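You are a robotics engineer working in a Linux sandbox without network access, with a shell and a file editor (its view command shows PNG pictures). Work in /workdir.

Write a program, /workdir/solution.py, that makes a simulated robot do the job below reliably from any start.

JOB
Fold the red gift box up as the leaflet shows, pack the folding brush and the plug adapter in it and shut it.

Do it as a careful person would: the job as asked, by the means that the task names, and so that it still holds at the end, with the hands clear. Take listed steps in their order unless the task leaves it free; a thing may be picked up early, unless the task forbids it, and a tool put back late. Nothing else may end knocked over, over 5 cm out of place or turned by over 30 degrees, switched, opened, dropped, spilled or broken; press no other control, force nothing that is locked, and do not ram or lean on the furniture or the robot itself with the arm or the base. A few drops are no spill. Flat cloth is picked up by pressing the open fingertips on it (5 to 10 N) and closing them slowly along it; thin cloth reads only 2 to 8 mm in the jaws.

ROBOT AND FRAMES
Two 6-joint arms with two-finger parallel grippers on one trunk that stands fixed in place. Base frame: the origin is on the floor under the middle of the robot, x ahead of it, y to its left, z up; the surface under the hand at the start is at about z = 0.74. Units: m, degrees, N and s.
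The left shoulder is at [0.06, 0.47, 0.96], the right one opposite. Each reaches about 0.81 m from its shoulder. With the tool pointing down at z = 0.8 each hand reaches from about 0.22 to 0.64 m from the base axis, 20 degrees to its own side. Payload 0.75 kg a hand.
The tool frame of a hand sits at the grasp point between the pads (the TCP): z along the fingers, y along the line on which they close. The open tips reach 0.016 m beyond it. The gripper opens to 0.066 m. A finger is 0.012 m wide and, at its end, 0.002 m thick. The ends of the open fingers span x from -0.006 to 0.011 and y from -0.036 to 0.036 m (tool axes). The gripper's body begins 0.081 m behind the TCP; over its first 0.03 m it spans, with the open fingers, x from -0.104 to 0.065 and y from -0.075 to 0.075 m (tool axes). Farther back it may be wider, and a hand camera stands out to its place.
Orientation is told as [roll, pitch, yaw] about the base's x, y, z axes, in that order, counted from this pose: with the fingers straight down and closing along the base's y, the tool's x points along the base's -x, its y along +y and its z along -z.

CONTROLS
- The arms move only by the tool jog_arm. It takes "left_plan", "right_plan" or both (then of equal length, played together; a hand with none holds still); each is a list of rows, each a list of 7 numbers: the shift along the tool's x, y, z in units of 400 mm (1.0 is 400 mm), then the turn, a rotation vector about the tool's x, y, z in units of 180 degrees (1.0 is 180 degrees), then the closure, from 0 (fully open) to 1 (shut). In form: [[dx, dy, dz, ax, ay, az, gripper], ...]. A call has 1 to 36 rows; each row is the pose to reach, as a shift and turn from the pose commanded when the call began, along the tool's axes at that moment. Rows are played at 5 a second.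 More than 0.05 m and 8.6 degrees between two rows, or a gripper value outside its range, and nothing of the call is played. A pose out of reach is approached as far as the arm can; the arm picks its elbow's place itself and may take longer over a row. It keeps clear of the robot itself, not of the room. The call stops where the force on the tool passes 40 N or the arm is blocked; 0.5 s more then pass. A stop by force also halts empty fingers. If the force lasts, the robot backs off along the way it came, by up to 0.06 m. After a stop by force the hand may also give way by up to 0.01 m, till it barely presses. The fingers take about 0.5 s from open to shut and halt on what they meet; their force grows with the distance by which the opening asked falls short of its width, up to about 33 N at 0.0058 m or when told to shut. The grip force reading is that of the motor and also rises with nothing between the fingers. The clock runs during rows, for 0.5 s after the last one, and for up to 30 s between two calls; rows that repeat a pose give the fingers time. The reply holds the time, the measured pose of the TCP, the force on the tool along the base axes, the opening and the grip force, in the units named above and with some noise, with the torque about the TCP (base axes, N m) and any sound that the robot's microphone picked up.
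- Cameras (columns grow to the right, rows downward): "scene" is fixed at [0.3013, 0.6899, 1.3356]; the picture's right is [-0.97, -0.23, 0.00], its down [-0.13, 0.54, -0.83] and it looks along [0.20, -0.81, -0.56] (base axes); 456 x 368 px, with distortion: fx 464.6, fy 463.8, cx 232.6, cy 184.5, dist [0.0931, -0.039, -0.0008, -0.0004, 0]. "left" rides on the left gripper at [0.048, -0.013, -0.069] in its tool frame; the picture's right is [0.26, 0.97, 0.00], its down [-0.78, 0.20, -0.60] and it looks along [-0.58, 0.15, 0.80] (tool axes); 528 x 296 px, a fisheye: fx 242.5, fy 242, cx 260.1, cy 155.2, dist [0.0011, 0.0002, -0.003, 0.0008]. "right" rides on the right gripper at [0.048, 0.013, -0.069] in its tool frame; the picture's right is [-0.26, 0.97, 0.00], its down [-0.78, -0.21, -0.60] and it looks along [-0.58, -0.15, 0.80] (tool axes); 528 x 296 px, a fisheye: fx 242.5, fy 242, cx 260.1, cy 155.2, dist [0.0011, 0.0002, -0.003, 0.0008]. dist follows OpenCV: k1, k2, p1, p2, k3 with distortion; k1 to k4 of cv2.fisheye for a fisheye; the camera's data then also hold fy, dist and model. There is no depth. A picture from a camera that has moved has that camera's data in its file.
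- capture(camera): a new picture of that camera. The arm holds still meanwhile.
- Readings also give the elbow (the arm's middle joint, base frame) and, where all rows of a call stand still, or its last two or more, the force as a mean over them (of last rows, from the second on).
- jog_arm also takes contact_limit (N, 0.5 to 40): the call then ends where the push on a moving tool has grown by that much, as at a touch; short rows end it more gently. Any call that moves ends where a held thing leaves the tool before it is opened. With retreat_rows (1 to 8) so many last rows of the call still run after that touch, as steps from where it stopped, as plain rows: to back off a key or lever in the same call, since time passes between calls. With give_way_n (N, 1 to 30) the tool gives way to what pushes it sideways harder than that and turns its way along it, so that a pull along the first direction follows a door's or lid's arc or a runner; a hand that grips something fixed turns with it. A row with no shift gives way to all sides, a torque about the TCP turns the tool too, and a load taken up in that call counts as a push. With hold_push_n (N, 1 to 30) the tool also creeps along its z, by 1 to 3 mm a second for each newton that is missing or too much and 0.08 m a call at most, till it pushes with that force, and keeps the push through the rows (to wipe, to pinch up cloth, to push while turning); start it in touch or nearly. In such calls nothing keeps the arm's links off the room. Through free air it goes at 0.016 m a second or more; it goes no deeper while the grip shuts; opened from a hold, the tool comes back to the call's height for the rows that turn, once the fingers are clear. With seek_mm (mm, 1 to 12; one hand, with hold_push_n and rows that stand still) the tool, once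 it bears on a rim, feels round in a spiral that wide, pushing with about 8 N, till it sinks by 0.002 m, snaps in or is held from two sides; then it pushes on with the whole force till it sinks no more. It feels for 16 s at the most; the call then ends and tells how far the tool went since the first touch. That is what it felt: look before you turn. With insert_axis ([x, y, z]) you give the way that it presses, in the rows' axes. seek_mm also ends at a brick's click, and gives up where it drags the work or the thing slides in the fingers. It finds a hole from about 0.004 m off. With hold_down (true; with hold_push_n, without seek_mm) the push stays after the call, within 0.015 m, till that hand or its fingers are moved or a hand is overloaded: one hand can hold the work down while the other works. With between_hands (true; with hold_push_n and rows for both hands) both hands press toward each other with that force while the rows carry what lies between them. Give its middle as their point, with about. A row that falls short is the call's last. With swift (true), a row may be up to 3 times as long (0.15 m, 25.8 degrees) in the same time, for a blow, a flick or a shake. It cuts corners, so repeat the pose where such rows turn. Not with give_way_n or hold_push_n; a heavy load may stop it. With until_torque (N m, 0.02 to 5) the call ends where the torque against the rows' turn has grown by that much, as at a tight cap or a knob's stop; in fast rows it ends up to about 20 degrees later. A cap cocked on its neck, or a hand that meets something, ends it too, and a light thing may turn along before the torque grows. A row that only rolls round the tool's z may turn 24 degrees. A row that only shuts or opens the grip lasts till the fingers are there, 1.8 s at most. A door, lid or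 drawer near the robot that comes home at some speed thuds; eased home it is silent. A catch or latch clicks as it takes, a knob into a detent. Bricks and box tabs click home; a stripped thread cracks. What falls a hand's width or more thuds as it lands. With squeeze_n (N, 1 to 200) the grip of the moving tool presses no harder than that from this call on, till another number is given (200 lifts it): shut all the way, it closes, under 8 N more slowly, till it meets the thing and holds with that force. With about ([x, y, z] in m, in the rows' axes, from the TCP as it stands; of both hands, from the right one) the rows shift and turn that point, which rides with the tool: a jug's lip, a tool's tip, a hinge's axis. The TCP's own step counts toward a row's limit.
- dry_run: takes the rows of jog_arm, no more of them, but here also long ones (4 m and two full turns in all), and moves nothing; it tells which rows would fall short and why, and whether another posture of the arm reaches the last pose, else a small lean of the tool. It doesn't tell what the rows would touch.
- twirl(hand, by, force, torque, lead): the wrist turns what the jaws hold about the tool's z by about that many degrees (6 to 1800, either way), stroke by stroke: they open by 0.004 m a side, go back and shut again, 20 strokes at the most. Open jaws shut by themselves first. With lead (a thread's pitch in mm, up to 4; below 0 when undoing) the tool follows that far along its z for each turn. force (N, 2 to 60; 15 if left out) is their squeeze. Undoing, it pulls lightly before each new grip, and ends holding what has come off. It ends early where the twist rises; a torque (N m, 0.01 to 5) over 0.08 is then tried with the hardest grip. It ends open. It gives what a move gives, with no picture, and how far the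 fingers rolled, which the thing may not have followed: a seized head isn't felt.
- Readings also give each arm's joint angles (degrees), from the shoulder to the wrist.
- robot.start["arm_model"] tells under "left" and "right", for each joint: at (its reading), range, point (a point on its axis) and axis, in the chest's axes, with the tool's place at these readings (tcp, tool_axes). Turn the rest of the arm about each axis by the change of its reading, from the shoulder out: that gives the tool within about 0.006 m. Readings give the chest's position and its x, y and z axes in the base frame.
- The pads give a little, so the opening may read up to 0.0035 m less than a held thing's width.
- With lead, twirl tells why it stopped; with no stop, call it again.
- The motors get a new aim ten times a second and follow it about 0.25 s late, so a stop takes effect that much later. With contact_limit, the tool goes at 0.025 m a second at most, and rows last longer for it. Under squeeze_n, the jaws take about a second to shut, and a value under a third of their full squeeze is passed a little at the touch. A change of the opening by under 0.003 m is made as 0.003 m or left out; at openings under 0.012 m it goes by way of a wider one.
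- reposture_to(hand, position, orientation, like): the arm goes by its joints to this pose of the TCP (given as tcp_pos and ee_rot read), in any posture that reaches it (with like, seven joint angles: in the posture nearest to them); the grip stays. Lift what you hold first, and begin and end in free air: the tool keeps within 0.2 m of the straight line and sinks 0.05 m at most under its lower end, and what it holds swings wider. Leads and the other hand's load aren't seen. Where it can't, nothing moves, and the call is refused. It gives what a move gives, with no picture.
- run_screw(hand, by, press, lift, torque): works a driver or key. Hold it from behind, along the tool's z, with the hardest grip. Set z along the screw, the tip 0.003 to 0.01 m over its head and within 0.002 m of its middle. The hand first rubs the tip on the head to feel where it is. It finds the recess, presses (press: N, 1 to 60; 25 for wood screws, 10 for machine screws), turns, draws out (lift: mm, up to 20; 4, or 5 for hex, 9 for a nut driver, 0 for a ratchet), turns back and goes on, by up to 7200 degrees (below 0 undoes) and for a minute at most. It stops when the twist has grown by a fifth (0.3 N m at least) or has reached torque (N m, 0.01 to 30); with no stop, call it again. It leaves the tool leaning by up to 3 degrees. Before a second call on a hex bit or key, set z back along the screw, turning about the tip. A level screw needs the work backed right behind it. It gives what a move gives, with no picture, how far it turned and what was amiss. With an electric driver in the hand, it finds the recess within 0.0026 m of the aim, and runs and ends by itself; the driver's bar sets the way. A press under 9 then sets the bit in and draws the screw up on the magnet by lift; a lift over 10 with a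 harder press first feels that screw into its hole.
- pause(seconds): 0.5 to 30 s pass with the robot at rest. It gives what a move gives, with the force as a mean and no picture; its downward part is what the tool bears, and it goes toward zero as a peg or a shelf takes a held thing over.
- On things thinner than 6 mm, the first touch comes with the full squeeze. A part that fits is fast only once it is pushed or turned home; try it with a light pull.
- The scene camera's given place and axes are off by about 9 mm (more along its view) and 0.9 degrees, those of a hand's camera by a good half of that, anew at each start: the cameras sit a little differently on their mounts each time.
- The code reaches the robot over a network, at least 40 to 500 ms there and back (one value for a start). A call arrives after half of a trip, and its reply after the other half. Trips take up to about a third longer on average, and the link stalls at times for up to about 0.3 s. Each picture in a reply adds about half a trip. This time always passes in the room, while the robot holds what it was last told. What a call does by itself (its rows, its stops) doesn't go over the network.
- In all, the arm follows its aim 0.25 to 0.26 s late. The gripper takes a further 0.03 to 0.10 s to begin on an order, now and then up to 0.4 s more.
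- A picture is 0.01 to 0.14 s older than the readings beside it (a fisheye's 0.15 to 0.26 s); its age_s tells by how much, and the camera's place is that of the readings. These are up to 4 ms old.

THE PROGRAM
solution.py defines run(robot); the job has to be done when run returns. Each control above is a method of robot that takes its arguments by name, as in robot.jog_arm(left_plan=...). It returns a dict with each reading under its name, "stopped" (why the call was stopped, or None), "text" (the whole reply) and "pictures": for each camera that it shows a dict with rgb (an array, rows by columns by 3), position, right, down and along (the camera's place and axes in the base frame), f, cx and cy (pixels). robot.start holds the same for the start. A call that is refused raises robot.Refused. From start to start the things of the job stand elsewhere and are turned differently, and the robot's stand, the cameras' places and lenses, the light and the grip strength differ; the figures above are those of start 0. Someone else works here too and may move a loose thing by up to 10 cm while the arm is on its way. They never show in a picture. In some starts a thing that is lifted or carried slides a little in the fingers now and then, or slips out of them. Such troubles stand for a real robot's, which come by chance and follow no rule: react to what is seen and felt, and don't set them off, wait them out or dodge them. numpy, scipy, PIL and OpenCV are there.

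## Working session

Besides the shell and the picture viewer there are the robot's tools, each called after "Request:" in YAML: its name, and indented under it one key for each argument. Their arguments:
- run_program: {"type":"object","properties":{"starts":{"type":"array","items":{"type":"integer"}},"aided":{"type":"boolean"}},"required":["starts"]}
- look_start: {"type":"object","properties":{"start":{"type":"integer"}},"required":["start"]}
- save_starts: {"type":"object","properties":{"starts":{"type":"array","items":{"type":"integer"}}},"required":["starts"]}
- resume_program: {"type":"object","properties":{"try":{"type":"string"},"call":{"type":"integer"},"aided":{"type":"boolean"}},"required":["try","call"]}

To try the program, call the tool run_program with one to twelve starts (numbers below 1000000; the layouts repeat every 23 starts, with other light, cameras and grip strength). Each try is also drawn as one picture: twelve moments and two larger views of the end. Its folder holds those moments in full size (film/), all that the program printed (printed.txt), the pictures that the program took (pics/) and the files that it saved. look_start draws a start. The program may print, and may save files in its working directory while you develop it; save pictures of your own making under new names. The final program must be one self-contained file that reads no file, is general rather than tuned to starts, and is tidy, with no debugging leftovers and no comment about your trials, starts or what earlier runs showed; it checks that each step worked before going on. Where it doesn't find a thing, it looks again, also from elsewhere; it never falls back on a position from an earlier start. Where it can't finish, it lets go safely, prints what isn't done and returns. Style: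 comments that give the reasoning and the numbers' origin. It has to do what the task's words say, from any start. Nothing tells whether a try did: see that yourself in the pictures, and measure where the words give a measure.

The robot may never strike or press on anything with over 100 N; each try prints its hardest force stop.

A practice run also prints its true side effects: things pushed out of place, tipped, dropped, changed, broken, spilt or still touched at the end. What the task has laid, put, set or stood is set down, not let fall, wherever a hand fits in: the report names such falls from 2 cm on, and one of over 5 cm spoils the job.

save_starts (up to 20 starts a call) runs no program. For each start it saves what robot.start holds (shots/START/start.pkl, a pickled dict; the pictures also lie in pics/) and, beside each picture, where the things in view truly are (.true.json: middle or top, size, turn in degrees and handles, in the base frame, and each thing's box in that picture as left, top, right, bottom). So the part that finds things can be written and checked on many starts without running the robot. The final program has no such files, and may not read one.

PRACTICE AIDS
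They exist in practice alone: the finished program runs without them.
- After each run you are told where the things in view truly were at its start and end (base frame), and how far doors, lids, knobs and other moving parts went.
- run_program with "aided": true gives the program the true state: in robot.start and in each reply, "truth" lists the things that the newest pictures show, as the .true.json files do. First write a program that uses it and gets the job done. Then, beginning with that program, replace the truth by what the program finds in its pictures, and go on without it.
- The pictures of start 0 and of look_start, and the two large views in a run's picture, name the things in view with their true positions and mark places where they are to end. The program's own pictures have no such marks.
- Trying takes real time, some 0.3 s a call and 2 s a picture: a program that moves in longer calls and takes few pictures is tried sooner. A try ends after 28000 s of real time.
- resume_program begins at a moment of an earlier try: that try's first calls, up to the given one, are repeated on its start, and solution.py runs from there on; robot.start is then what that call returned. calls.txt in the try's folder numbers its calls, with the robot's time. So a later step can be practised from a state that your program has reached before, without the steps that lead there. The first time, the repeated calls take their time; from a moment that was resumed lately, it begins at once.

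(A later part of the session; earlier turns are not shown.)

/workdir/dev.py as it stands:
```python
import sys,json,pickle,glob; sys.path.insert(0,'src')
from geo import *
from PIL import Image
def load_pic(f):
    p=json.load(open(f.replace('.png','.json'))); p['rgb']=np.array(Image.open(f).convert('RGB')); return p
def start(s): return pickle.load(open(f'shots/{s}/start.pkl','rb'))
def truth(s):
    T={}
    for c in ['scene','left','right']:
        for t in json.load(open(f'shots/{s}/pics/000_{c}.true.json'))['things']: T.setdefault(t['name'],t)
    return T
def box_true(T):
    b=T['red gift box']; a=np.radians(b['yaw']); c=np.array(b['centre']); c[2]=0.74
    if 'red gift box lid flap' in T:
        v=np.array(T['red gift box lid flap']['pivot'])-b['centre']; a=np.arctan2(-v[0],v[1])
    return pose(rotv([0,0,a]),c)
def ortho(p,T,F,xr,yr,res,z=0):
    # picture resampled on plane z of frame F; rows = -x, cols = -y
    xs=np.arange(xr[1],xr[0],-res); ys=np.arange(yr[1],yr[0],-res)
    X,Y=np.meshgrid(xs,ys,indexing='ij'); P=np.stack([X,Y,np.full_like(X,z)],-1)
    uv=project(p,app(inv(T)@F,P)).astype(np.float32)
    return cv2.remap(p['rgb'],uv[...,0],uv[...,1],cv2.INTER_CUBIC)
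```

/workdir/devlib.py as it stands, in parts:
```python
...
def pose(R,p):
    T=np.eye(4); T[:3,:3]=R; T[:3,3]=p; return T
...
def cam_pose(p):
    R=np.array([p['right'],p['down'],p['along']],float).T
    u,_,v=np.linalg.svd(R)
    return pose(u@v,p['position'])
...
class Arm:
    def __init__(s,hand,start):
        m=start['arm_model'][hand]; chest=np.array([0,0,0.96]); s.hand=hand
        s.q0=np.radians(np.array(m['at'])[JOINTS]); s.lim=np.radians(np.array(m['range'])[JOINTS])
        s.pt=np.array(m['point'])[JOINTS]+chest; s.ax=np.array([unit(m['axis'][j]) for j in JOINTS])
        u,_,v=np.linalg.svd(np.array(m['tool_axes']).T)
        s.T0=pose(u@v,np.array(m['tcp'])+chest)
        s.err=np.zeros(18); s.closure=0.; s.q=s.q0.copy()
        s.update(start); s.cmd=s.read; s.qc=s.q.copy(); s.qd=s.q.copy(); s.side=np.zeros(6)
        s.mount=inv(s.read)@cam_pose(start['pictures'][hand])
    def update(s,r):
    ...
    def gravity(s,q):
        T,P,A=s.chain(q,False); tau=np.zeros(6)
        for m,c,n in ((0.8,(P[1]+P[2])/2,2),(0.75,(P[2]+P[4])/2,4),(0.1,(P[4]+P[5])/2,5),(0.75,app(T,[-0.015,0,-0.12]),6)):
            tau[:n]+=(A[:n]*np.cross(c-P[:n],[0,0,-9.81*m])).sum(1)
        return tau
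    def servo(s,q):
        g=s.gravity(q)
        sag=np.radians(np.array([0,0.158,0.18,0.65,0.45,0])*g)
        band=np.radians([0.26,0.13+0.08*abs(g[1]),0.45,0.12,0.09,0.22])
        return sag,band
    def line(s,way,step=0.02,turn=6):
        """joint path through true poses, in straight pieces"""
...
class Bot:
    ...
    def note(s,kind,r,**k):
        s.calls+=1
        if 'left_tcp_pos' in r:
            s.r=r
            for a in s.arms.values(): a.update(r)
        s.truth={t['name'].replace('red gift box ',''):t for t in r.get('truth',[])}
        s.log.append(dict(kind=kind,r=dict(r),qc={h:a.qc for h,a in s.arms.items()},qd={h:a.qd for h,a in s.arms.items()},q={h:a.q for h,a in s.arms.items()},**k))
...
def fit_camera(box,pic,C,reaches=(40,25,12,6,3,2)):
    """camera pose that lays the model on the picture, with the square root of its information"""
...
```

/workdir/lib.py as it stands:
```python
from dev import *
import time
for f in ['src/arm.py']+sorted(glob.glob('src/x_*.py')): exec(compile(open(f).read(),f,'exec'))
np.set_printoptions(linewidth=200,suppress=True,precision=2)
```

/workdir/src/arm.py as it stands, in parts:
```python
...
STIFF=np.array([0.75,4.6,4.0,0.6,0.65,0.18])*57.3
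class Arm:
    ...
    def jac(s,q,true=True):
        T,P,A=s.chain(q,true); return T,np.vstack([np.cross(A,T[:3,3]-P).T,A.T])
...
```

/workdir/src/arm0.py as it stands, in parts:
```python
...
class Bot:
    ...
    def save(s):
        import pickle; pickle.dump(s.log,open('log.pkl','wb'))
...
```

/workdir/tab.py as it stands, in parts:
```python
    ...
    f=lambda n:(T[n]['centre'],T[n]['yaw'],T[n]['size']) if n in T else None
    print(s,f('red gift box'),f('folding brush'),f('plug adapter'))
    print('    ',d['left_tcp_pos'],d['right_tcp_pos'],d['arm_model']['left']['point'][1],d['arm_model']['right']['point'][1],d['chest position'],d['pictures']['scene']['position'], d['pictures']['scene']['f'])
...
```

```bash
cd /workdir; cat > t.py <<'E'
from lib import *
ims=[]
for s in range(23):
    T=truth(s); F=box_true(T); st=start(s); p=st['pictures']['scene']
    B=Box(F[0,3],F[1,3],np.degrees(np.arctan2(F[1,0],F[0,0])))
    C=cam_pose(p); r=fit_camera(B,p,C)
    if r is not None and r[2]>60 and np.linalg.norm(r[0][:3,3]-C[:3,3])<.04: C=r[0]
    im=ortho(p,C,pose(np.eye(3),[0,0,.74]),(0.1,0.85),(-0.6,0.5),0.004)
    def px(x,y): return (int((0.5-y)/.004),int((0.85-x)/.004))
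    for n,(P,_,_) in RIMS.items():
        Q=app(F,np.c_[P,np.zeros(len(P))]); cv2.polylines(im,[np.array([px(*q[:2]) for q in Q])],True,(255,255,0),1)
    for n,t in T.items():
        if 'gift box' not in n and 'centre' in t: cv2.circle(im,px(*t['centre'][:2]),3,(0,0,255) if n in('folding brush','plug adapter') else (255,0,255),-1)
    cv2.line(im,px(.17,-.6),px(.17,.5),(0,255,0)); cv2.line(im,px(.1,0),px(.85,0),(0,255,0))
    for y in(-.47,.47): cv2.circle(im,px(.06,y),150,(0,255,255),1)
    cv2.putText(im,str(s),(3,15),0,.5,(255,255,255),2); ims.append(im)
    print(s,np.round(F[:2,3],2),round(B.v['yaw']),[(n[:7],t['centre'][:2]) for n,t in T.items() if n in('folding brush','plug adapter')])
ims.append(ims[0]*0)
Image.fromarray(np.vstack([np.hstack(ims[i:i+4]) for i in range(0,24,4)])).save('v/a.png')
print(sorted({n for s in range(23) for n in truth(s)}))
E
python3 t.py
```

```text
0 [ 0.3  -0.11] -17 [('folding', [0.602, 0.066]), ('plug ad', [0.5, -0.222])]
1 [ 0.36 -0.08] -28 [('folding', [0.572, -0.182]), ('plug ad', [0.655, 0.159])]
2 [ 0.35 -0.17] -4 [('folding', [0.568, -0.027]), ('plug ad', [0.557, -0.259])]
3 [ 0.34 -0.04] -11 [('folding', [0.621, 0.116]), ('plug ad', [0.577, -0.158])]
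4 [ 0.33 -0.02] 37 [('folding', [0.501, 0.196]), ('plug ad', [0.566, -0.065])]
5 [0.4  0.04] 35 [('folding', [0.682, 0.152]), ('plug ad', [0.596, -0.167])]
6 [ 0.35 -0.02] -34 [('folding', [0.651, 0.102]), ('plug ad', [0.617, -0.127])]
7 [ 0.3  -0.03] -29 [('folding', [0.476, -0.124]), ('plug ad', [0.576, -0.071])]
8 [ 0.36 -0.14] 2 [('folding', [0.575, -0.019]), ('plug ad', [0.59, -0.214])]
9 [ 0.32 -0.14] -17 [('folding', [0.612, 0.048]), ('plug ad', [0.554, -0.162])]
10 [ 0.38 -0.29] -18 [('folding', [0.582, 0.061]), ('plug ad', [0.607, -0.234])]
11 [ 0.3  -0.04] -10 [('folding', [0.585, 0.053]), ('plug ad', [0.584, -0.211])]
12 [ 0.3  -0.05] 10 [('folding', [0.555, 0.018]), ('plug ad', [0.511, -0.109])]
13 [ 0.38 -0.11] 7 [('folding', [0.607, -0.176]), ('plug ad', [0.583, -0.069])]
14 [ 0.34 -0.08] -4 [('folding', [0.579, -0.013]), ('plug ad', [0.652, -0.219])]
15 [ 0.38 -0.08] 26 [('folding', [0.601, 0.094]), ('plug ad', [0.628, -0.046])]
16 [ 0.32 -0.16] -3 [('folding', [0.603, 0.085]), ('plug ad', [0.551, -0.192])]
17 [0.41 0.05] 20 [('folding', [0.616, 0.161]), ('plug ad', [0.62, -0.147])]
18 [ 0.35 -0.14] 21 [('folding', [0.553, 0.026]), ('plug ad', [0.57, -0.083])]
19 [ 0.43 -0.16] 29 [('folding', [0.594, 0.051]), ('plug ad', [0.693, -0.238])]
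20 [0.33 0.  ] -11 [('folding', [0.588, 0.161]), ('plug ad', [0.564, -0.081])]
21 [ 0.29 -0.14] -26 [('folding', [0.576, -0.116]), ('plug ad', [0.543, -0.233])]
22 [ 0.36 -0.09] 37 [('folding', [0.66, 0.152]), ('plug ad', [0.616, -0.172])]
['air baffle', 'center button', 'folding brush', 'heat dial', 'lamp lens', 'large roller', 'long finger', 'medium roller', 'plug adapter', 'red gift box', 'red gift box back wall', 'red gift box front wall', 'red gift box inner wall', 'red gift box inside', 'red gift box left back ear', 'red gift box left front ear', 'red gift box left lid wing', 'red gift box left side', 'red gift box lid', 'red gift box lid flap', 'red gift box right back ear', 'red gift box right front ear', 'red gift box right lid wing', 'red gift box right side', 'red gift box wall top', 'short finger', 'small roller']
```

View /workdir/v/a.png

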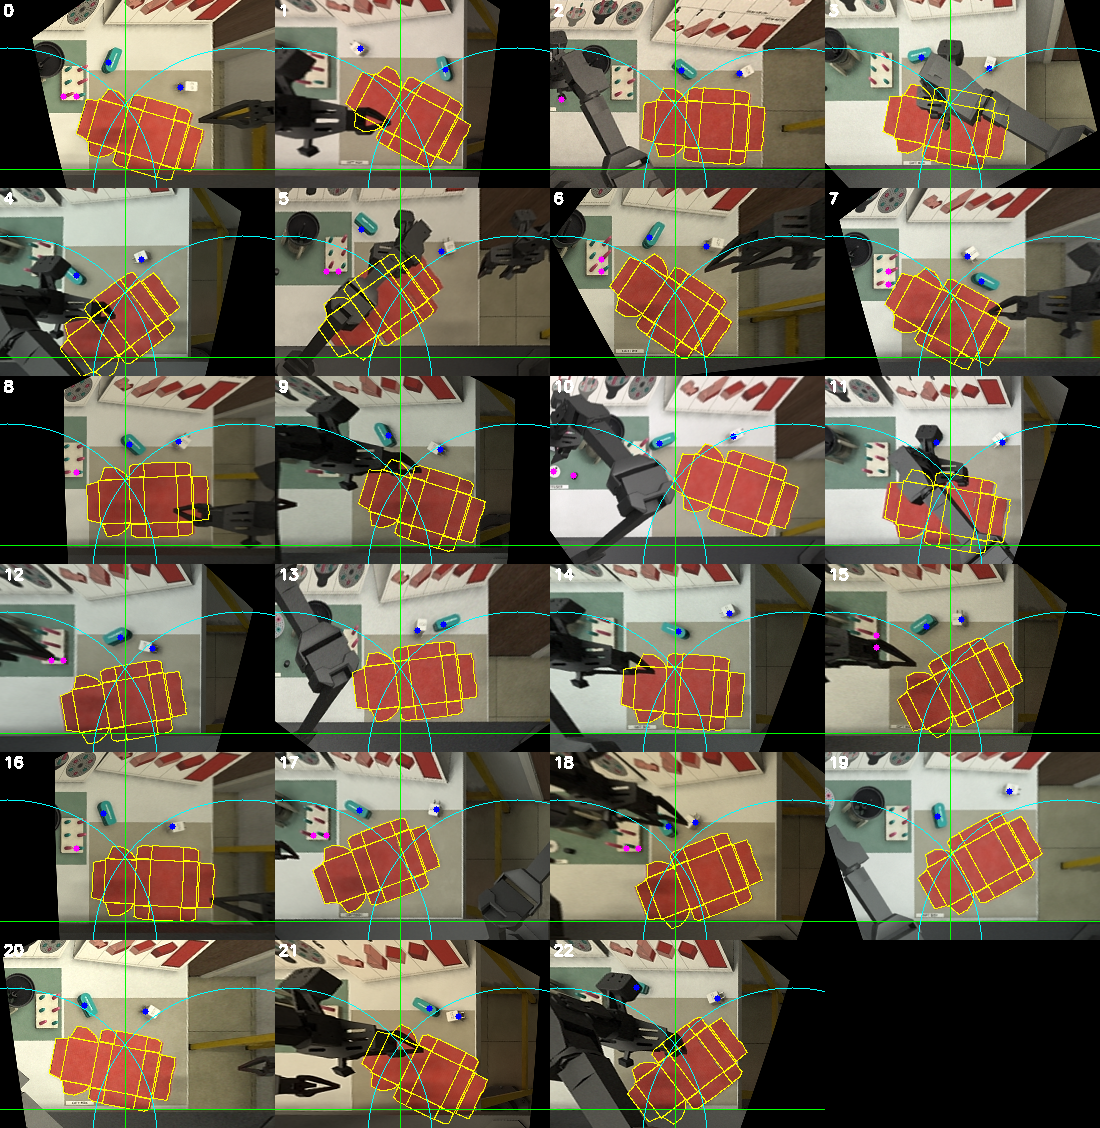

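```bash
cd /workdir; cat > t.py <<'E'
from lib import *
np.set_printoptions(precision=3)
rows={h:[] for h in('left','right')}
for d in ['008_start8','009_start8','010_start8','011_start8','012_start8','013_start8','014_start8','015_start8']:
    L=pickle.load(open(f'runs/{d}/log.pkl','rb')); seen=set(range(2)) if d>'013' else set()
    for h in rows:
        a=Arm(h,start(8))
        for e in L[2:] if d<'013' else L:
            r=e['r']
            if h+'_force' not in r: continue
            q=e['q'][h]; T,J=a.jac(q,False); tau=J.T@np.r_[r[h+'_force'],r[h+'_torque']]
            rows[h].append(np.r_[tau,np.degrees(q-e['qc'][h]),a.gravity(q)])
for h in rows:
    D=np.array(rows[h]); print(h,len(D))
    for j in range(6):
        tau,dq,g=D[:,j],D[:,6+j],D[:,12+j]
        A=np.c_[tau,g,np.ones(len(g))] if 0<j<5 else np.c_[tau,np.ones(len(g))]
        c=np.linalg.lstsq(A,dq,rcond=None)[0]; print(j,'deg/Nm',c,'K',1/c[0],'res',np.std(A@c-dq),'range',np.ptp(tau),np.ptp(g))
E
python3 t.py
```

```text
left 200
0 deg/Nm [0.302 0.059] K 3.3104746798168794 res 0.2025028061758731 range 2.312317485984818 0.0
1 deg/Nm [0.253 0.046 0.745] K 3.94858415358371 res 0.19216848536289358 range 10.924967581057238 4.056417547828911
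2 deg/Nm [0.245 0.132 0.061] K 4.0741445940393115 res 0.17254361545782446 range 6.90818141241626 0.8847436470055872
3 deg/Nm [ 0.875  0.077 -0.141] K 1.1432864316185547 res 0.4226387043566664 range 1.2142020164716043 0.2693982498866962
4 deg/Nm [ 0.339  0.493 -0.001] K 2.953834720828759 res 0.2355515468856627 range 1.8060562857333184 0.6752703154375742
5 deg/Nm [1.577 0.033] K 0.6341487264958143 res 0.378956239131239 range 0.3814232901203642 0.01216901453192189
right 200
0 deg/Nm [ 0.642 -0.076] K 1.5569335438599867 res 0.23488341144040478 range 3.4737884171215914 0.0
1 deg/Nm [0.246 0.144 0.021] K 4.062119340361753 res 0.6536970340752707 range 14.082618501916137 4.070075941511849
2 deg/Nm [ 0.236  0.165 -0.055] K 4.239410181764339 res 0.2364734760193243 range 10.233967119149856 1.1462787191214963
3 deg/Nm [ 0.297  0.923 -0.052] K 3.3705818874450406 res 0.19442127337064843 range 1.3552449977312913 0.39633185164839446
4 deg/Nm [0.131 0.148 0.08 ] K 7.641478630351608 res 0.3438514325209743 range 6.06793591122806 0.5059889832827226
5 deg/Nm [7.983 0.356] K 0.1252636575369737 res 4.5486718612226245 range 0.42140547486404717 0.12180012426373793
```

```bash
cd /workdir; cat > t.py <<'E'
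from lib import *
np.set_printoptions(precision=3)
D=[]
for d in ['008_start8','009_start8','010_start8','011_start8','012_start8','013_start8','014_start8','015_start8']:
    L=pickle.load(open(f'runs/{d}/log.pkl','rb'))
    for h in ('left','right'):
        a=Arm(h,start(8)); last=None
        for e in L[2:] if d<'013' else L:
            r=e['r']
            if h+'_force' not in r: continue
            q=e['q'][h]
            if last is not None and np.abs(e['qc'][h]-last).max()<1e-9: continue
            last=e['qc'][h]
            T,J=a.jac(q,False); D.append((np.linalg.inv(J.T),np.degrees(q-e['qc'][h]),a.gravity(q),np.r_[r[h+'_force'],r[h+'_torque']],d,h,np.degrees(q)))
print(len(D))
W=np.array([.7]*3+[.04]*3)
def res(v):
    return np.array([(Ji@(v[:6]*dq-v[6:12]*g)-f)/W for Ji,dq,g,f,*_ in D])
r=least_squares(lambda v:res(v).ravel(),np.r_[STIFF/57.3,np.ones(6)*.7],loss='cauchy')
print(r.x); E=res(r.x)*W; print(np.median(np.abs(E),0),np.percentile(np.abs(E),85,0))
for e,d in list(zip(E,D))[::6]: print(d[4],d[5],e.round(1),d[3],d[1].round(2),d[6].round())
E
python3 t.py
```

```text
172
[  -0.006   -0.045    0.078   -0.005    0.093    0.053 -292.949    0.034    0.07     0.133    0.066   -0.669]
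[5.878 4.148 3.505 0.041 0.038 0.041] [ 8.227  5.646 11.641  0.1    0.181  0.079]
008_start8 left [-2.9  3.9  1.   0.  -0.   0. ] [ 3.   -4.   -0.3   0.02  0.06 -0.02] [ 0.16  1.34  0.13 -0.13  0.15  0.05] [ 40.   4. 117.   6.  42.  -7.]
008_start8 left [-3.7  1.7  4.2  0.   0.   0. ] [ 3.7  -1.8  -3.8  -0.04 -0.07  0.02] [ 0.38  1.34  0.    0.49 -0.36 -0.58] [  30.   10.  129.   76.   41. -119.]
008_start8 right [-3.9 -3.8  1.  -0.  -0.   0. ] [ 4.    3.8  -0.4   0.03  0.01  0.02] [-0.1   1.08  0.39  0.09 -0.3  -0.45] [ 56.  34.  78.   3.  66. 127.]
008_start8 right [-0.1 -0.6 -1.5 -0.   0.  -0. ] [ 0.4   0.9   2.1  -0.05  0.04  0.03] [ 0.08  0.49 -0.05 -0.22  0.24  0.04] [42. 42. 84.  2. 53.  4.]
008_start8 right [  7.7   6.9 -16.4   0.    0.    0. ] [-7.1  -6.3  17.2  -0.23  0.2  -0.03] [ 0.02 -0.53 -0.04 -0.25  1.44  0.15] [42. 43. 84.  2. 52.  4.]
008_start8 right [ 14.7   9.7 -28.    0.   -0.    0. ] [-14.1   -9.1   28.5   -0.22   0.18  -0.02] [ 0.91 -2.13  0.39  0.24  0.94  0.36] [42. 45. 81.  3. 52.  3.]
008_start8 right [ 11.9  13.2 -28.    0.   -0.   -0.1] [-11.3  -12.7   28.5   -0.2    0.18   0.1 ] [-0.54 -2.23  0.45 -0.2   0.96 -0.07] [42. 43. 83.  2. 51.  4.]
008_start8 right [ -4.9  -8.  -11.6   0.   -0.    0. ] [ 5.6   8.7  12.   -0.15  0.11 -0.04] [ 1.12 -0.37 -1.35  0.3  -0.33  0.27] [42. 42. 85.  3. 47.  3.]
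009_start8 right [ 0.9 -0.7 -0.9  0.   0.   0. ] [-0.6   0.9   1.6  -0.09  0.07 -0.04] [ 0.26  0.36  0.08 -0.08  0.31  0.3 ] [ 26.   4. 114.   3.  52.  -3.]
009_start8 right [-7.6 -2.5  4.9 -0.1  0.1 -0. ] [ 7.7   2.5  -4.2   0.11 -0.12  0.03] [-0.72  2.16 -0.09 -0.14 -0.41 -0.32] [ 34.  48.  73.   5.  62. 122.]
009_start8 right [-7.4 -4.7  4.1  0.   0.  -0.1] [ 7.6   4.8  -3.4  -0.03  0.01  0.1 ] [-0.34  2.17 -0.08 -0.11 -0.02 -0.32] [ 35.  43.  77.   5.  63. 123.]
010_start8 left [ 3.8 -4.9 -2.8 -0.1 -0.   0. ] [-3.8   5.1   3.3   0.05  0.05 -0.05] [-0.16  0.6   1.08  0.16  0.28 -0.1 ] [ 61.  51.  74.  42.  20. -57.]
010_start8 right [-3.   0.2 -1.6 -0.   0.2  0. ] [ 3.4   0.    2.4  -0.09 -0.04  0.01] [-0.42  1.77 -0.04 -0.05  0.78 -0.16] [ 34.  50.  70.   5.  64. 122.]
010_start8 right [-6.7 -3.5  3.7  0.1  0.  -0.1] [ 6.9   3.6  -2.9  -0.09  0.01  0.09] [-0.32  2.08 -0.05 -0.22  0.09 -0.09] [ 37.  39.  83.   6.  61. 125.]
011_start8 right [-1.5 -0.8 -3.   0.   0.   0. ] [ 1.5   0.8   3.5  -0.04 -0.07 -0.04] [-0.22  0.17  0.61 -0.1  -0.34  0.05] [ 37.  51.  67.   4.  63. 126.]
011_start8 right [-5.9 -4.9 -5.8 -0.1 -0.3  0. ] [ 6.5   5.3   6.4  -0.03  0.4   0.02] [-0.7   0.56 -0.75  0.59  0.05 -0.8 ] [ 41.  44.  82.  -5.  46. 135.]
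012_start8 right [ -1.4  -1.1 -15.6   0.1   0.6   0.2] [ 2.1   1.7  16.   -0.17 -0.49 -0.16] [-0.2  -1.07 -0.27 -0.12 -0.11  0.18] [ 38.  52.  66.   4.  63. -54.]
012_start8 right [  2.5   3.6 -17.7   0.   -0.4  -0.2] [-2.   -2.8  18.3  -0.27  0.51  0.04] [-0.63 -1.08 -0.61  0.22  0.82 -0.67] [ 54.  39. 107. -91.  36.  46.]
013_start8 right [-10.8  -8.4   3.8   0.1  -0.2  -0.1] [10.5   8.3  -3.2  -0.09  0.09  0.01] [-0.29  1.93  0.66 -0.15 -0.4   0.11] [ 35.  59.  51.  12.  83. -57.]
013_start8 right [-4.  -0.9 -7.1 -0.1 -0.4  0.1] [ 4.6   1.4   7.8  -0.05  0.53 -0.08] [-0.82  0.64 -0.42 -0.03  0.66 -0.  ] [ 40.  43.  79.   2.  55. -48.]
013_start8 right [ 2.4  2.  -6.8  0.1 -0.1 -0. ] [-2.3  -1.9   7.2  -0.06  0.07  0.04] [ 0.23 -0.21  0.45 -0.53 -0.44  0.46] [ 44.  40.  88.  -8.  43. -39.]
014_start8 left [ 2.5 -5.6 -5.4  0.4 -0.   0.1] [-2.3   4.9   6.3   0.03  0.11 -0.04] [-0.12  0.41  0.76 -1.51  0.32  1.49] [ 63.  50.  81.  56.  14. -71.]
014_start8 right [ 4.2  4.5 -1.3  0.1 -0.   0.1] [-4.2  -4.5   1.9  -0.08  0.01 -0.06] [-0.13  0.46  0.9  -0.22 -0.01  0.18] [ 37.  42.  82.   2.  55. -52.]
014_start8 right [ 5.9  4.4 -1.3  0.   0.   0. ] [-6.   -4.4   1.8  -0.03 -0.05 -0.04] [0.02 0.24 1.12 0.1  0.   0.06] [ 38.  40.  83.   2.  55. -51.]
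014_start8 right [ 5.3  4.9 -0.2 -0.1  0.1  0.1] [-5.2  -4.8   0.9   0.02 -0.09 -0.1 ] [ 0.35  0.51  0.69 -0.08  0.44  0.3 ] [ 39.  38.  85.   2.  56. -51.]
015_start8 right [-5.6 -2.9  1.3  0.1  0.  -0. ] [ 5.8   3.   -0.6  -0.06  0.01  0.07] [-0.88  1.35 -0.09 -0.15 -0.08 -0.56] [ 43.  30. 101.   2.  48. -43.]
015_start8 right [-3.  -0.8  1.7 -0.1  0.2 -0. ] [ 3.1   1.   -1.    0.06 -0.15  0.01] [-0.55  1.41 -0.06 -0.44  0.03  0.16] [ 43.  30. 101.   2.  48. -42.]
015_start8 right [-6.8 -4.1  0.8  0.   0.1 -0.1] [ 7.    4.3  -0.1  -0.07 -0.04  0.08] [-0.58  1.37 -0.14 -0.34  0.08 -0.12] [ 43.  30. 101.   2.  48. -43.]
015_start8 right [ -3.4   1.  -15.6   0.2   0.6   0.1] [ 3.9  -0.5  16.1  -0.27 -0.46 -0.02] [-1.34 -0.89 -0.88 -0.56 -0.01 -0.43] [ 44.  31. 103.   2.  43. -42.]
```

```bash
cd /workdir; cat >> t.py <<'E'
print()
for j in range(6):
    tau=np.array([(np.linalg.inv(d[0])@d[3])[j] for d in D]); dq=np.array([d[1][j] for d in D]); g=np.array([d[2][j] for d in D])
    ok=np.abs(dq)<5
    A=np.c_[dq,g,np.ones(len(g))][ok] if j else np.c_[dq,np.ones(len(g))][ok]
    c=np.linalg.lstsq(A,tau[ok],rcond=None)[0]; print(j,c,np.std(A@c-tau[ok]),np.std(tau))
E
python3 t.py | tail -6
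```

```text
0 [1.035 0.028] 0.3844214952932154 0.601358041786704
1 [ 2.502 -0.548  0.448] 2.153005523751706 3.613595411140518
2 [ 3.498 -1.033  1.226] 0.9381842337363916 2.5034944744181096
3 [ 0.208 -0.846 -0.07 ] 0.23604505356584762 0.2571613075598533
4 [ 1.767  0.482 -0.235] 1.3471548209021533 1.557187585378772
5 [0.102 0.25  0.   ] 0.057788647250133836 0.07073266689937562
```

```bash
cd /workdir; cat > t.py <<'E'
from lib import *
L=pickle.load(open('runs/015_start8/log.pkl','rb'))
for t in L[-1]['r']['truth'][:6]: print(t)
T=truth(8); F=box_true(T)
T={}
for s in range(23):
    t=truth(s); F=box_true(t)
    if 'red gift box lid flap' not in t: continue
    for n,v in t.items():
        if 'gift box' in n and 'pivot' in v: T.setdefault(n,[]).append(np.r_[app(inv(F),v['pivot']),app(inv(F),v['centre'])]*1000)
for n,v in T.items(): print(n,len(v),np.mean(v,0))
for n in('folding brush','plug adapter'): print(truth(8)[n])
E
python3 t.py
```

```text
{'name': 'red gift box', 'centre': [0.342, -0.15, 0.741], 'size': [0.183, 0.133, 0.003], 'yaw': -3.0, 'tilt': 0, 'foot_top_z': [0.74, 0.743]}
{'name': 'folding brush', 'centre': [0.575, -0.019, 0.75], 'size': [0.096, 0.041, 0.02], 'yaw': 47.0, 'tilt': 0, 'foot_top_z': [0.74, 0.76]}
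{'name': 'red gift box inside', 'top': [0.342, -0.148, 0.743], 'size': [0.156, 0.096], 'yaw': -3.0}
{'name': 'plug adapter', 'centre': [0.59, -0.214, 0.751], 'size': [0.038, 0.064, 0.022], 'yaw': -128.0, 'tilt': 0, 'foot_top_z': [0.74, 0.762]}
{'name': 'red gift box right side', 'centre': [0.433, -0.154, 0.77], 'moves': 'turns', 'axis': [-0.05, -1.0, 0.0], 'pivot': [0.434, -0.154, 0.742], 'now': 91.4, 'shut_open': [90.0, 0.0]}
{'name': 'red gift box right front ear', 'centre': [0.443, -0.244, 0.77], 'handles': [[0.453, -0.264, 0.766]], 'moves': 'turns', 'axis': [0.02, 0.0, -1.0], 'pivot': [0.43, -0.218, 0.771], 'now': -29.0, 'shut_open': [90.0, 0.0]}
red gift box lid 14 [  0.11 123.78   1.     0.04 185.3    1.07]
red gift box lid flap 14 [ -0.   246.59   1.07  -0.03 270.64   1.  ]
red gift box back wall 14 [ 0.06 66.52  1.    0.09 95.25  1.  ]
red gift box left lid wing 11 [ -86.85  185.5     1.09 -108.05  188.43    1.09]
red gift box right lid wing 14 [ 87.   185.52   1.07 108.1  188.48   1.07]
red gift box right front ear 7 [120.75 -63.22   1.   119.94 -92.45   1.  ]
red gift box left back ear 8 [-120.6    63.28    1.   -119.74   92.84    1.13]
red gift box right back ear 13 [120.82  63.34   1.   120.02  92.71   1.08]
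red gift box inner wall 8 [   0.33 -130.47    1.      0.26 -158.55    1.  ]
red gift box left front ear 6 [-120.43  -63.15    1.   -119.9   -92.38    1.  ]
red gift box front wall 8 [  0.46 -66.72   1.    -0.01 -95.13   1.  ]
red gift box wall top 8 [   0.17 -123.4     1.      0.57 -127.06    1.  ]
red gift box left side 7 [ -91.46    0.04    1.   -120.11    0.2     1.  ]
red gift box right side 10 [ 91.59   0.22   1.   120.19   0.23   1.  ]
{'name': 'folding brush', 'centre': [0.575, -0.019, 0.75], 'size': [0.096, 0.041, 0.02], 'yaw': 47.0, 'tilt': 0, 'foot_top_z': [0.74, 0.76], 'box': [145, 222, 188, 257]}
{'name': 'plug adapter', 'centre': [0.59, -0.214, 0.751], 'size': [0.038, 0.064, 0.022], 'yaw': -128.0, 'tilt': 0, 'foot_top_z': [0.74, 0.762], 'box': [162, 173, 187, 192]}
```

```bash
cd /workdir; cat > t.py <<'E'
from lib import *
np.set_printoptions(precision=2)
a=Arm('right',start(8))
for d in ['012_start8','013_start8','014_start8']:
    L=pickle.load(open(f'runs/{d}/log.pkl','rb')); last=None; print(d)
    for e in L[:16]:
        h='right'; q,qd,qc=e['q'][h],e['qd'][h],e['qc'][h]
        if last is not None and e['kind']=='jog':
            sag,band=a.servo(qd)
            print('mv',np.degrees(qd-last).round(1),'err',np.degrees(q-qd),'side',((qc-qd+sag)/band).round(1),'g1',a.gravity(q)[1].round(1))
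        last=qd
E
python3 t.py
```

```text
012_start8
mv [ 11.7  45.6 -48.6   1.3  14.6 -51.1] err [ 0.06 -0.23  0.41  0.06 -0.34  0.24] side [ 1.  1. -1.  1.  1. -1.] g1 8.5
mv [ 0.   2.8  0.2  0.1 -3.  -0.1] err [ 0.08 -0.25  0.24  0.1  -0.14 -0.03] side [ 1.   1.   0.9  1.  -1.  -1. ] g1 8.6
mv [0. 0. 0. 0. 0. 0.] err [ 0.12 -0.23  0.31 -0.03 -0.38 -0.04] side [ 1.2  2.7  2.6  0.1 -2.8 -1. ] g1 8.6
mv [ 0.2 -0.5  1.   0.  -0.5  0.2] err [-0.14 -0.49  0.77 -0.06 -0.83  0.18] side [ 1.2  0.7  2.7  0.1 -2.8  1. ] g1 8.5
mv [  3.5  -7.6  14.5 -10.6 -16.9   9.9] err [-0.36 -0.01 -0.23  0.5   0.53 -0.21] side [1.2 0.5 2.5 1.5 3.2 1. ] g1 8.1
mv [  3.   -3.7   8.8 -14.2 -10.5  14.4] err [-0.26 -0.14 -0.08  0.46  0.56 -0.14] side [1.2 0.5 2.5 3.8 4.9 1. ] g1 7.7
mv [  3.2  -2.1   7.3 -22.7  -6.4  23.6] err [-0.28 -0.29  0.14  0.83  0.06 -0.34] side [1.2 0.5 2.5 5.9 1.  1. ] g1 7.4
mv [  3.3  -0.3   5.8 -27.5   0.4  29. ] err [-0.38 -0.38  0.16  1.21 -0.38 -0.58] side [ 1.2  1.5  2.5  7.3 -7.3  1. ] g1 7.2
mv [  3.3   1.4   4.2 -21.1   6.9  23.1] err [-0.32 -0.43  0.05  1.08 -0.64 -0.45] side [  1.2   2.5   2.4   8.1 -17.6   1. ] g1 7.0
mv [0. 0. 0. 0. 0. 0.] err [-0.15 -0.5  -0.08  0.22  0.51 -0.15] side [ 1.   1.3  1.3  0.8 -2.7  1. ] g1 7.0
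mv [ -2.   -9.6  -1.7  30.   -4.  -32.5] err [ 0.08 -0.06  0.36 -0.69 -0.28  0.95] side [-1. -1. -1.  1. -1. -1.] g1 6.8
013_start8
mv [ 0.   3.5  0.5  0.  -4.  -0.7] err [0.08 0.03 0.01 0.14 0.26 0.1 ] side [-0.7  1.   0.9  1.  -1.  -1. ] g1 9.0
mv [ 0.3 -1.   2.4  0.1 -1.5  0. ] err [-0.03 -0.33  0.52  0.11 -0.45 -0.08] side [ 1.  -1.   1.   1.  -1.  -0.9] g1 9.0
mv [ 0.3 -0.9  2.1  0.1 -1.2  0. ] err [-0.2   0.05 -0.21  0.19  0.07 -0.13] side [ 1.  -1.   1.   1.  -1.  -0.5] g1 8.9
mv [ 0.3 -0.8  2.   0.1 -1.2  0. ] err [-0.05 -0.24  0.31  0.13 -0.11 -0.13] side [ 1. -1.  1.  1. -1. -0.] g1 8.8
mv [ 0.9 -3.1  5.9 -1.3 -5.5  0.6] err [-0.28 -0.65  0.07  0.11 -0.11 -0.13] side [ 1. -1.  1. -1. -1.  1.] g1 8.7
mv [ 1.5 -4.1  7.7 -2.5 -7.9  1.7] err [-0.54 -0.89 -0.48  0.13  0.22 -0.14] side [ 1. -1.  1. -1. -1.  1.] g1 8.5
mv [ 1.5 -3.4  6.4 -2.9 -7.2  2.5] err [-0.69 -1.14 -0.57  0.05  0.19 -0.43] side [ 1. -1.  1. -1. -1.  1.] g1 8.2
mv [ 1.4 -2.6  5.1 -3.6 -6.4  3.2] err [-0.56 -1.4  -0.52 -0.1   0.53  0.22] side [ 1. -1.  1. -1. -1.  1.] g1 8.0
mv [0. 0. 0. 0. 0. 0.] err [-0.49 -1.73  0.08 -0.23 -0.16  0.16] side [ 1.  -0.7  1.3 -1.  -1.   1. ] g1 8.0
mv [ -4.9  12.2 -22.7  11.5  27.2  -8.1] err [ 0.1  -0.12  0.21 -0.25 -0.25  0.24] side [-1.  1. -1.  1.  1. -1.] g1 8.8
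mv [  9.5 -17.6  35.4 -28.7 -44.   25.4] err [ 0.3  -2.21 -0.41  0.48  0.87 -0.44] side [ 1.  -0.7  1.3 -0.3 -0.1  1. ] g1 7.5
mv [ -5.9   7.5 -17.6  20.7  23.6 -20.4] err [ 0.03 -0.3   0.03 -0.06 -0.28  0.38] side [-1.  1. -1.  1.  1. -1.] g1 8.2
mv [ 11.   -9.2  27.  -54.8 -32.3  56.1] err [ 0.35 -2.45 -0.54 -0.02  0.61 -0.1 ] side [ 1.  -0.7  1.3  0.3 -1.2  1. ] g1 7.1
mv [ -6.6   2.6 -13.3  41.4  14.3 -43.2] err [-0.03 -0.68 -0.53 -0.4  -0.43  0.24] side [-1.  1. -1.  1.  1. -1.] g1 7.7
mv [ 11.7  -0.4  19.2 -77.8  -8.3  82.4] err [ 0.46 -2.5  -0.94 -0.15  0.64  0.23] side [ 1.   1.3  1.3  0.7 -2.3  1. ] g1 7.0
014_start8
mv [0. 0. 0. 0. 0. 0.] err [-0.15 -0.11  0.13  0.12 -0.19 -0.11] side [-1.  1. -1.  1.  1. -1.] g1 8.5
mv [0. 0. 0. 0. 0. 0.] err [-0.16 -0.07  0.03  0.12 -0.13 -0.11] side [-1.  1. -1.  1.  1. -1.] g1 8.5
mv [0. 0. 0. 0. 0. 0.] err [-0.15 -0.03 -0.03  0.12 -0.1  -0.1 ] side [-1.  1. -1.  1.  1. -1.] g1 8.5
mv [ 1.   2.3 10.9  3.2 -9.  -0.6] err [-0.14 -0.12 -0.15  0.18  0.14 -0.32] side [ 1.  1.  1.  1. -1. -1.] g1 8.3
mv [ 0.4 -0.8  2.   0.1 -1.2  0.3] err [-0.09 -0.02  0.04  0.19 -0.04 -0.23] side [ 1. -1.  1.  1. -1.  1.] g1 8.2
mv [ 3.2 -9.1 11.8 -3.2 -6.8  4.8] err [-0.56  0.2  -0.19 -0.25 -0.37  0.08] side [ 1.  -1.   1.  -0.9 -0.   1. ] g1 7.6
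mv [-1.4  5.2 -4.4 -0.  -0.8 -1.4] err [-0.39 -0.03 -0.1  -0.28 -0.14 -0.04] side [-1.  1. -1. -1. -1. -1.] g1 7.9
mv [ 1.4 -5.2  4.4  0.   0.8  1.4] err [-0.5   0.39 -0.58 -0.22  0.33  0.03] side [ 1.  -1.   1.  -0.9 -0.1  1. ] g1 7.6
mv [-1.4  5.2 -4.4 -0.  -0.8 -1.4] err [-0.12 -0.09 -0.02 -0.29 -0.16  0.23] side [-1.  1. -1. -1. -1. -1.] g1 7.9
mv [ 2.2 -7.2  6.9  0.   0.3  2.2] err [-0.43  0.18 -0.22 -0.19 -0.11 -0.13] side [ 1.  -1.   1.  -0.8 -1.   1. ] g1 7.4
mv [-2.1  6.2 -6.3 -0.   0.1 -2.1] err [-0.15 -0.12 -0.05 -0.07  0.12  0.19] side [-1.  1. -1. -1. -1. -1.] g1 7.8
mv [ 3.  -7.9  9.   0.  -1.1  3. ] err [-0.51  0.15 -0.21 -0.1  -0.34 -0.09] side [ 1.  -1.   1.  -0.7 -1.   1. ] g1 7.3
mv [-2.8  6.9 -8.3 -0.   1.4 -2.8] err [-0.24 -0.23  0.11  0.04 -0.12 -0.16] side [-1.  1. -1. -1. -1. -1.] g1 7.8
mv [ 2.8 -6.9  8.3  0.  -1.4  2.8] err [-0.3   0.04 -0.21 -0.37 -0.31  0.28] side [ 1.  -1.   1.  -0.7 -1.   1. ] g1 7.3
```

```bash
cd /workdir; grep -n -A22 "HANDPTS" src/arm0.py | head -60; python3 - <<'E'
from lib import *
for h in('left','right'):
    m=start(8)['arm_model'][h]; print(h,{k:np.round(v,4).tolist() for k,v in m.items()})
E
```

```text
76:HANDPTS=np.array([[x,y,z] for x,y,z in [(0,.036,.016),(0,-.036,.016)]+[(x,y,-.081) for x in(-.035,.035) for y in(-.075,.075)]+[(-.104,.03,-.11),(-.104,-.03,-.11),(-.125,.03,-.15),(-.125,-.03,-.15),(.08,.02,-.1),(.08,-.02,-.1),(.04,.03,-.2),(-.04,.03,-.2),(.04,-.03,-.2),(-.04,-.03,-.2)]])
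77-def clearance(T):
78:    P=app(T,HANDPTS); return min((P[:,2]-0.74).min(),np.maximum(P[:,0]-0.17,P[:,2]-0.84).min())
79-def seed(b,h,T):
80-    k=b.kin[h]; best=None
81-    for q5 in (0,2,-2):
82-        d=T[:3,3]-k.pt[1]; q=np.array([np.arctan2(d[1],d[0])*np.sign(k.ax[0][2]),0.6,1.2,0,1.2,q5])
83-        q,e=k.ik(T,q)
84-        if e<1e-3 and abs(q[3])<2.2 and q[2]>0.2: return q
85-def travel(b,h,T,g=None,hold=0,q1=None):
86-    k=b.kin[h]; q0,_=k.ik(b.cmd[h],b.q(h)); q1=seed(b,h,T) if q1 is None else q1
87-    if q1 is None: raise RuntimeError('no ik %s'%T[:3,3])
88-    n=int(np.abs(q1-q0).max()/0.02)+2; way=[];last=b.cmd[h]; Ts=[k.fk(q0+(q1-q0)*t) for t in np.linspace(0,1,n)]
89-    for i in range(1,n):
90-        d,a=gap(last,Ts[i])
91-        if d>0.035 or a>8: last=Ts[i-1]; way.append(last)
92-    return b.go(h,*way,T,g=g,step=0.045,turn=8.5,hold=hold)
93-def true_box(b):
94-    T={t['name']:t for t in b.r['truth']}; t=T['red gift box']; a=np.radians(t['yaw']); c=np.array(t['centre']); c[2]=0.74
95-    return pose(rotv([0,0,a]),c)Traceback (most recent call last):
  File "<stdin>", line 3, in <module>
    return _wrapfunc(a, 'round', decimals=decimals, out=out)
    return _wrapit(obj, method, *args, **kwds)
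    result = getattr(arr, method)(*args, **kwds)
numpy._core._exceptions._UFuncOutputCastingError: Cannot cast ufunc 'multiply' output from dtype('float64') to dtype('bool') with casting rule 'same_kind'
```

```bash
cd /workdir; python3 - <<'E'
from lib import *
for h in('left','right'):
    m=start(8)['arm_model'][h]; print(h,m)
print([ (k,v) for k,v in start(8).items() if k not in('pictures','arm_model','text')])
for s in range(23):
    for h in ('left','right'):
        m=start(s)['arm_model'][h]; P=np.array(m['point']); z=np.array(m['tool_axes'])[2]; d=np.array(m['tcp'])-P[5]
        if s<4: print(s,h,P[1],np.linalg.norm(P[3]-P[1]).round(4),np.linalg.norm(P[5]-P[3]).round(4),(np.array(m['tool_axes'])@d).round(4))
E
```

```text
left {'at': [56.66, 38.89, 0.0, 48.35, 0.05, 94.28, 56.24], 'range': [[-175.0, 175.0], [-104.0, 70.0], [0.0, 0.0], [2.0, 178.0], [-175.0, 175.0], [-105.0, 126.0], [-175.0, 175.0]], 'point': [[0.06, 0.47, -0.0481], [0.06, 0.47, 0.0], [0.06, 0.47, 0.0], [0.189, 0.2739, 0.1961], [0.2988, 0.107, 0.2057], [0.3537, 0.0236, 0.2105], [0.3521, 0.0259, 0.1058]], 'axis': [[0.0, 0.0, -1.0], [0.8355, 0.5496, 0.0], [0.0, 0.0, 0.0], [0.8355, 0.5496, 0.0], [-0.5489, 0.8345, -0.0481], [0.8355, 0.5495, -0.0008], [0.0153, -0.0219, 0.9996]], 'slides': [False, False, False, False, False, False, False], 'tcp': [0.3507, 0.0279, 0.0109], 'tool_axes': [[-0.9999, 0.0066, 0.0147], [0.0069, 0.9997, 0.0217], [-0.0145, 0.0218, -0.9997]]}
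right {'at': [29.86, -3.69, 0.0, 98.75, 0.04, 86.15, 29.68], 'range': [[-175.0, 175.0], [-104.0, 70.0], [0.0, 0.0], [2.0, 178.0], [-175.0, 175.0], [-105.0, 126.0], [-175.0, 175.0]], 'point': [[0.06, -0.47, -0.048], [0.06, -0.47, 0.0], [0.06, -0.47, 0.0], [0.0948, -0.45, 0.3032], [0.2676, -0.3508, 0.2856], [0.3539, -0.3012, 0.2768], [0.352, -0.3023, 0.1721]], 'axis': [[0.0, 0.0, 1.0], [-0.4979, 0.8672, 0.0], [0.0, 0.0, 0.0], [-0.4979, 0.8672, 0.0], [0.8639, 0.496, -0.0881], [-0.4978, 0.8673, 0.0007], [-0.0186, -0.0099, -0.9998]], 'slides': [False, False, False, False, False, False, False], 'tcp': [0.3503, -0.3032, 0.0771], 'tool_axes': [[-0.9998, -0.0022, 0.0178], [-0.0024, 0.9999, -0.0098], [-0.0178, -0.0099, -0.9998]]}
[('stopped', None), ('time_s', 0.0), ('left_tcp_pos', [0.3507, 0.028, 0.9709]), ('left_ee_rot', [1.2, 0.8, -0.4]), ('left_force', [-0.4, 0.1, 0.1]), ('left_torque', [-0.02, 0.01, -0.01]), ('left_finger_gap', 0.066), ('left_grip_force', 0.0), ('left_joint angles', [56.7, 38.9, 0.0, 48.4, 0.0, 94.3, 56.2]), ('left_elbow', [0.189, 0.2739, 1.1561]), ('right_tcp_pos', [0.3504, -0.3033, 1.0373]), ('right_ee_rot', [-0.6, 1.0, 0.1]), ('right_force', [0.1, -0.2, -0.6]), ('right_torque', [0.0, 0.0, 0.0]), ('right_finger_gap', 0.066), ('right_grip_force', 0.1), ('right_joint angles', [29.9, -3.7, 0.0, 98.7, 0.0, 86.1, 29.7]), ('right_elbow', [0.0951, -0.4501, 1.263]), ('chest position', [0.0, 0.0, 0.9598]), ('chest axes', [[1.0, 0.0, 0.0], [0.0, 1.0, 0.0], [0.0, 0.0, 1.0]])]
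0 left [0.06 0.47 0.  ] 0.3058 0.3 [ 0.  -0.   0.2]
0 right [ 0.06 -0.47  0.  ] 0.3058 0.2999 [0.  0.  0.2]
1 left [0.06 0.47 0.  ] 0.3058 0.3 [0.  0.  0.2]
1 right [ 0.06 -0.47  0.  ] 0.3059 0.3 [0.  0.  0.2]
2 left [0.06 0.47 0.  ] 0.3058 0.2999 [0.  0.  0.2]
2 right [ 0.06 -0.47  0.  ] 0.3058 0.3 [ 0.  -0.   0.2]
3 left [0.06 0.47 0.  ] 0.3059 0.3 [ 0.  -0.   0.2]
3 right [ 0.06 -0.47  0.  ] 0.3059 0.3 [0.  0.  0.2]
```

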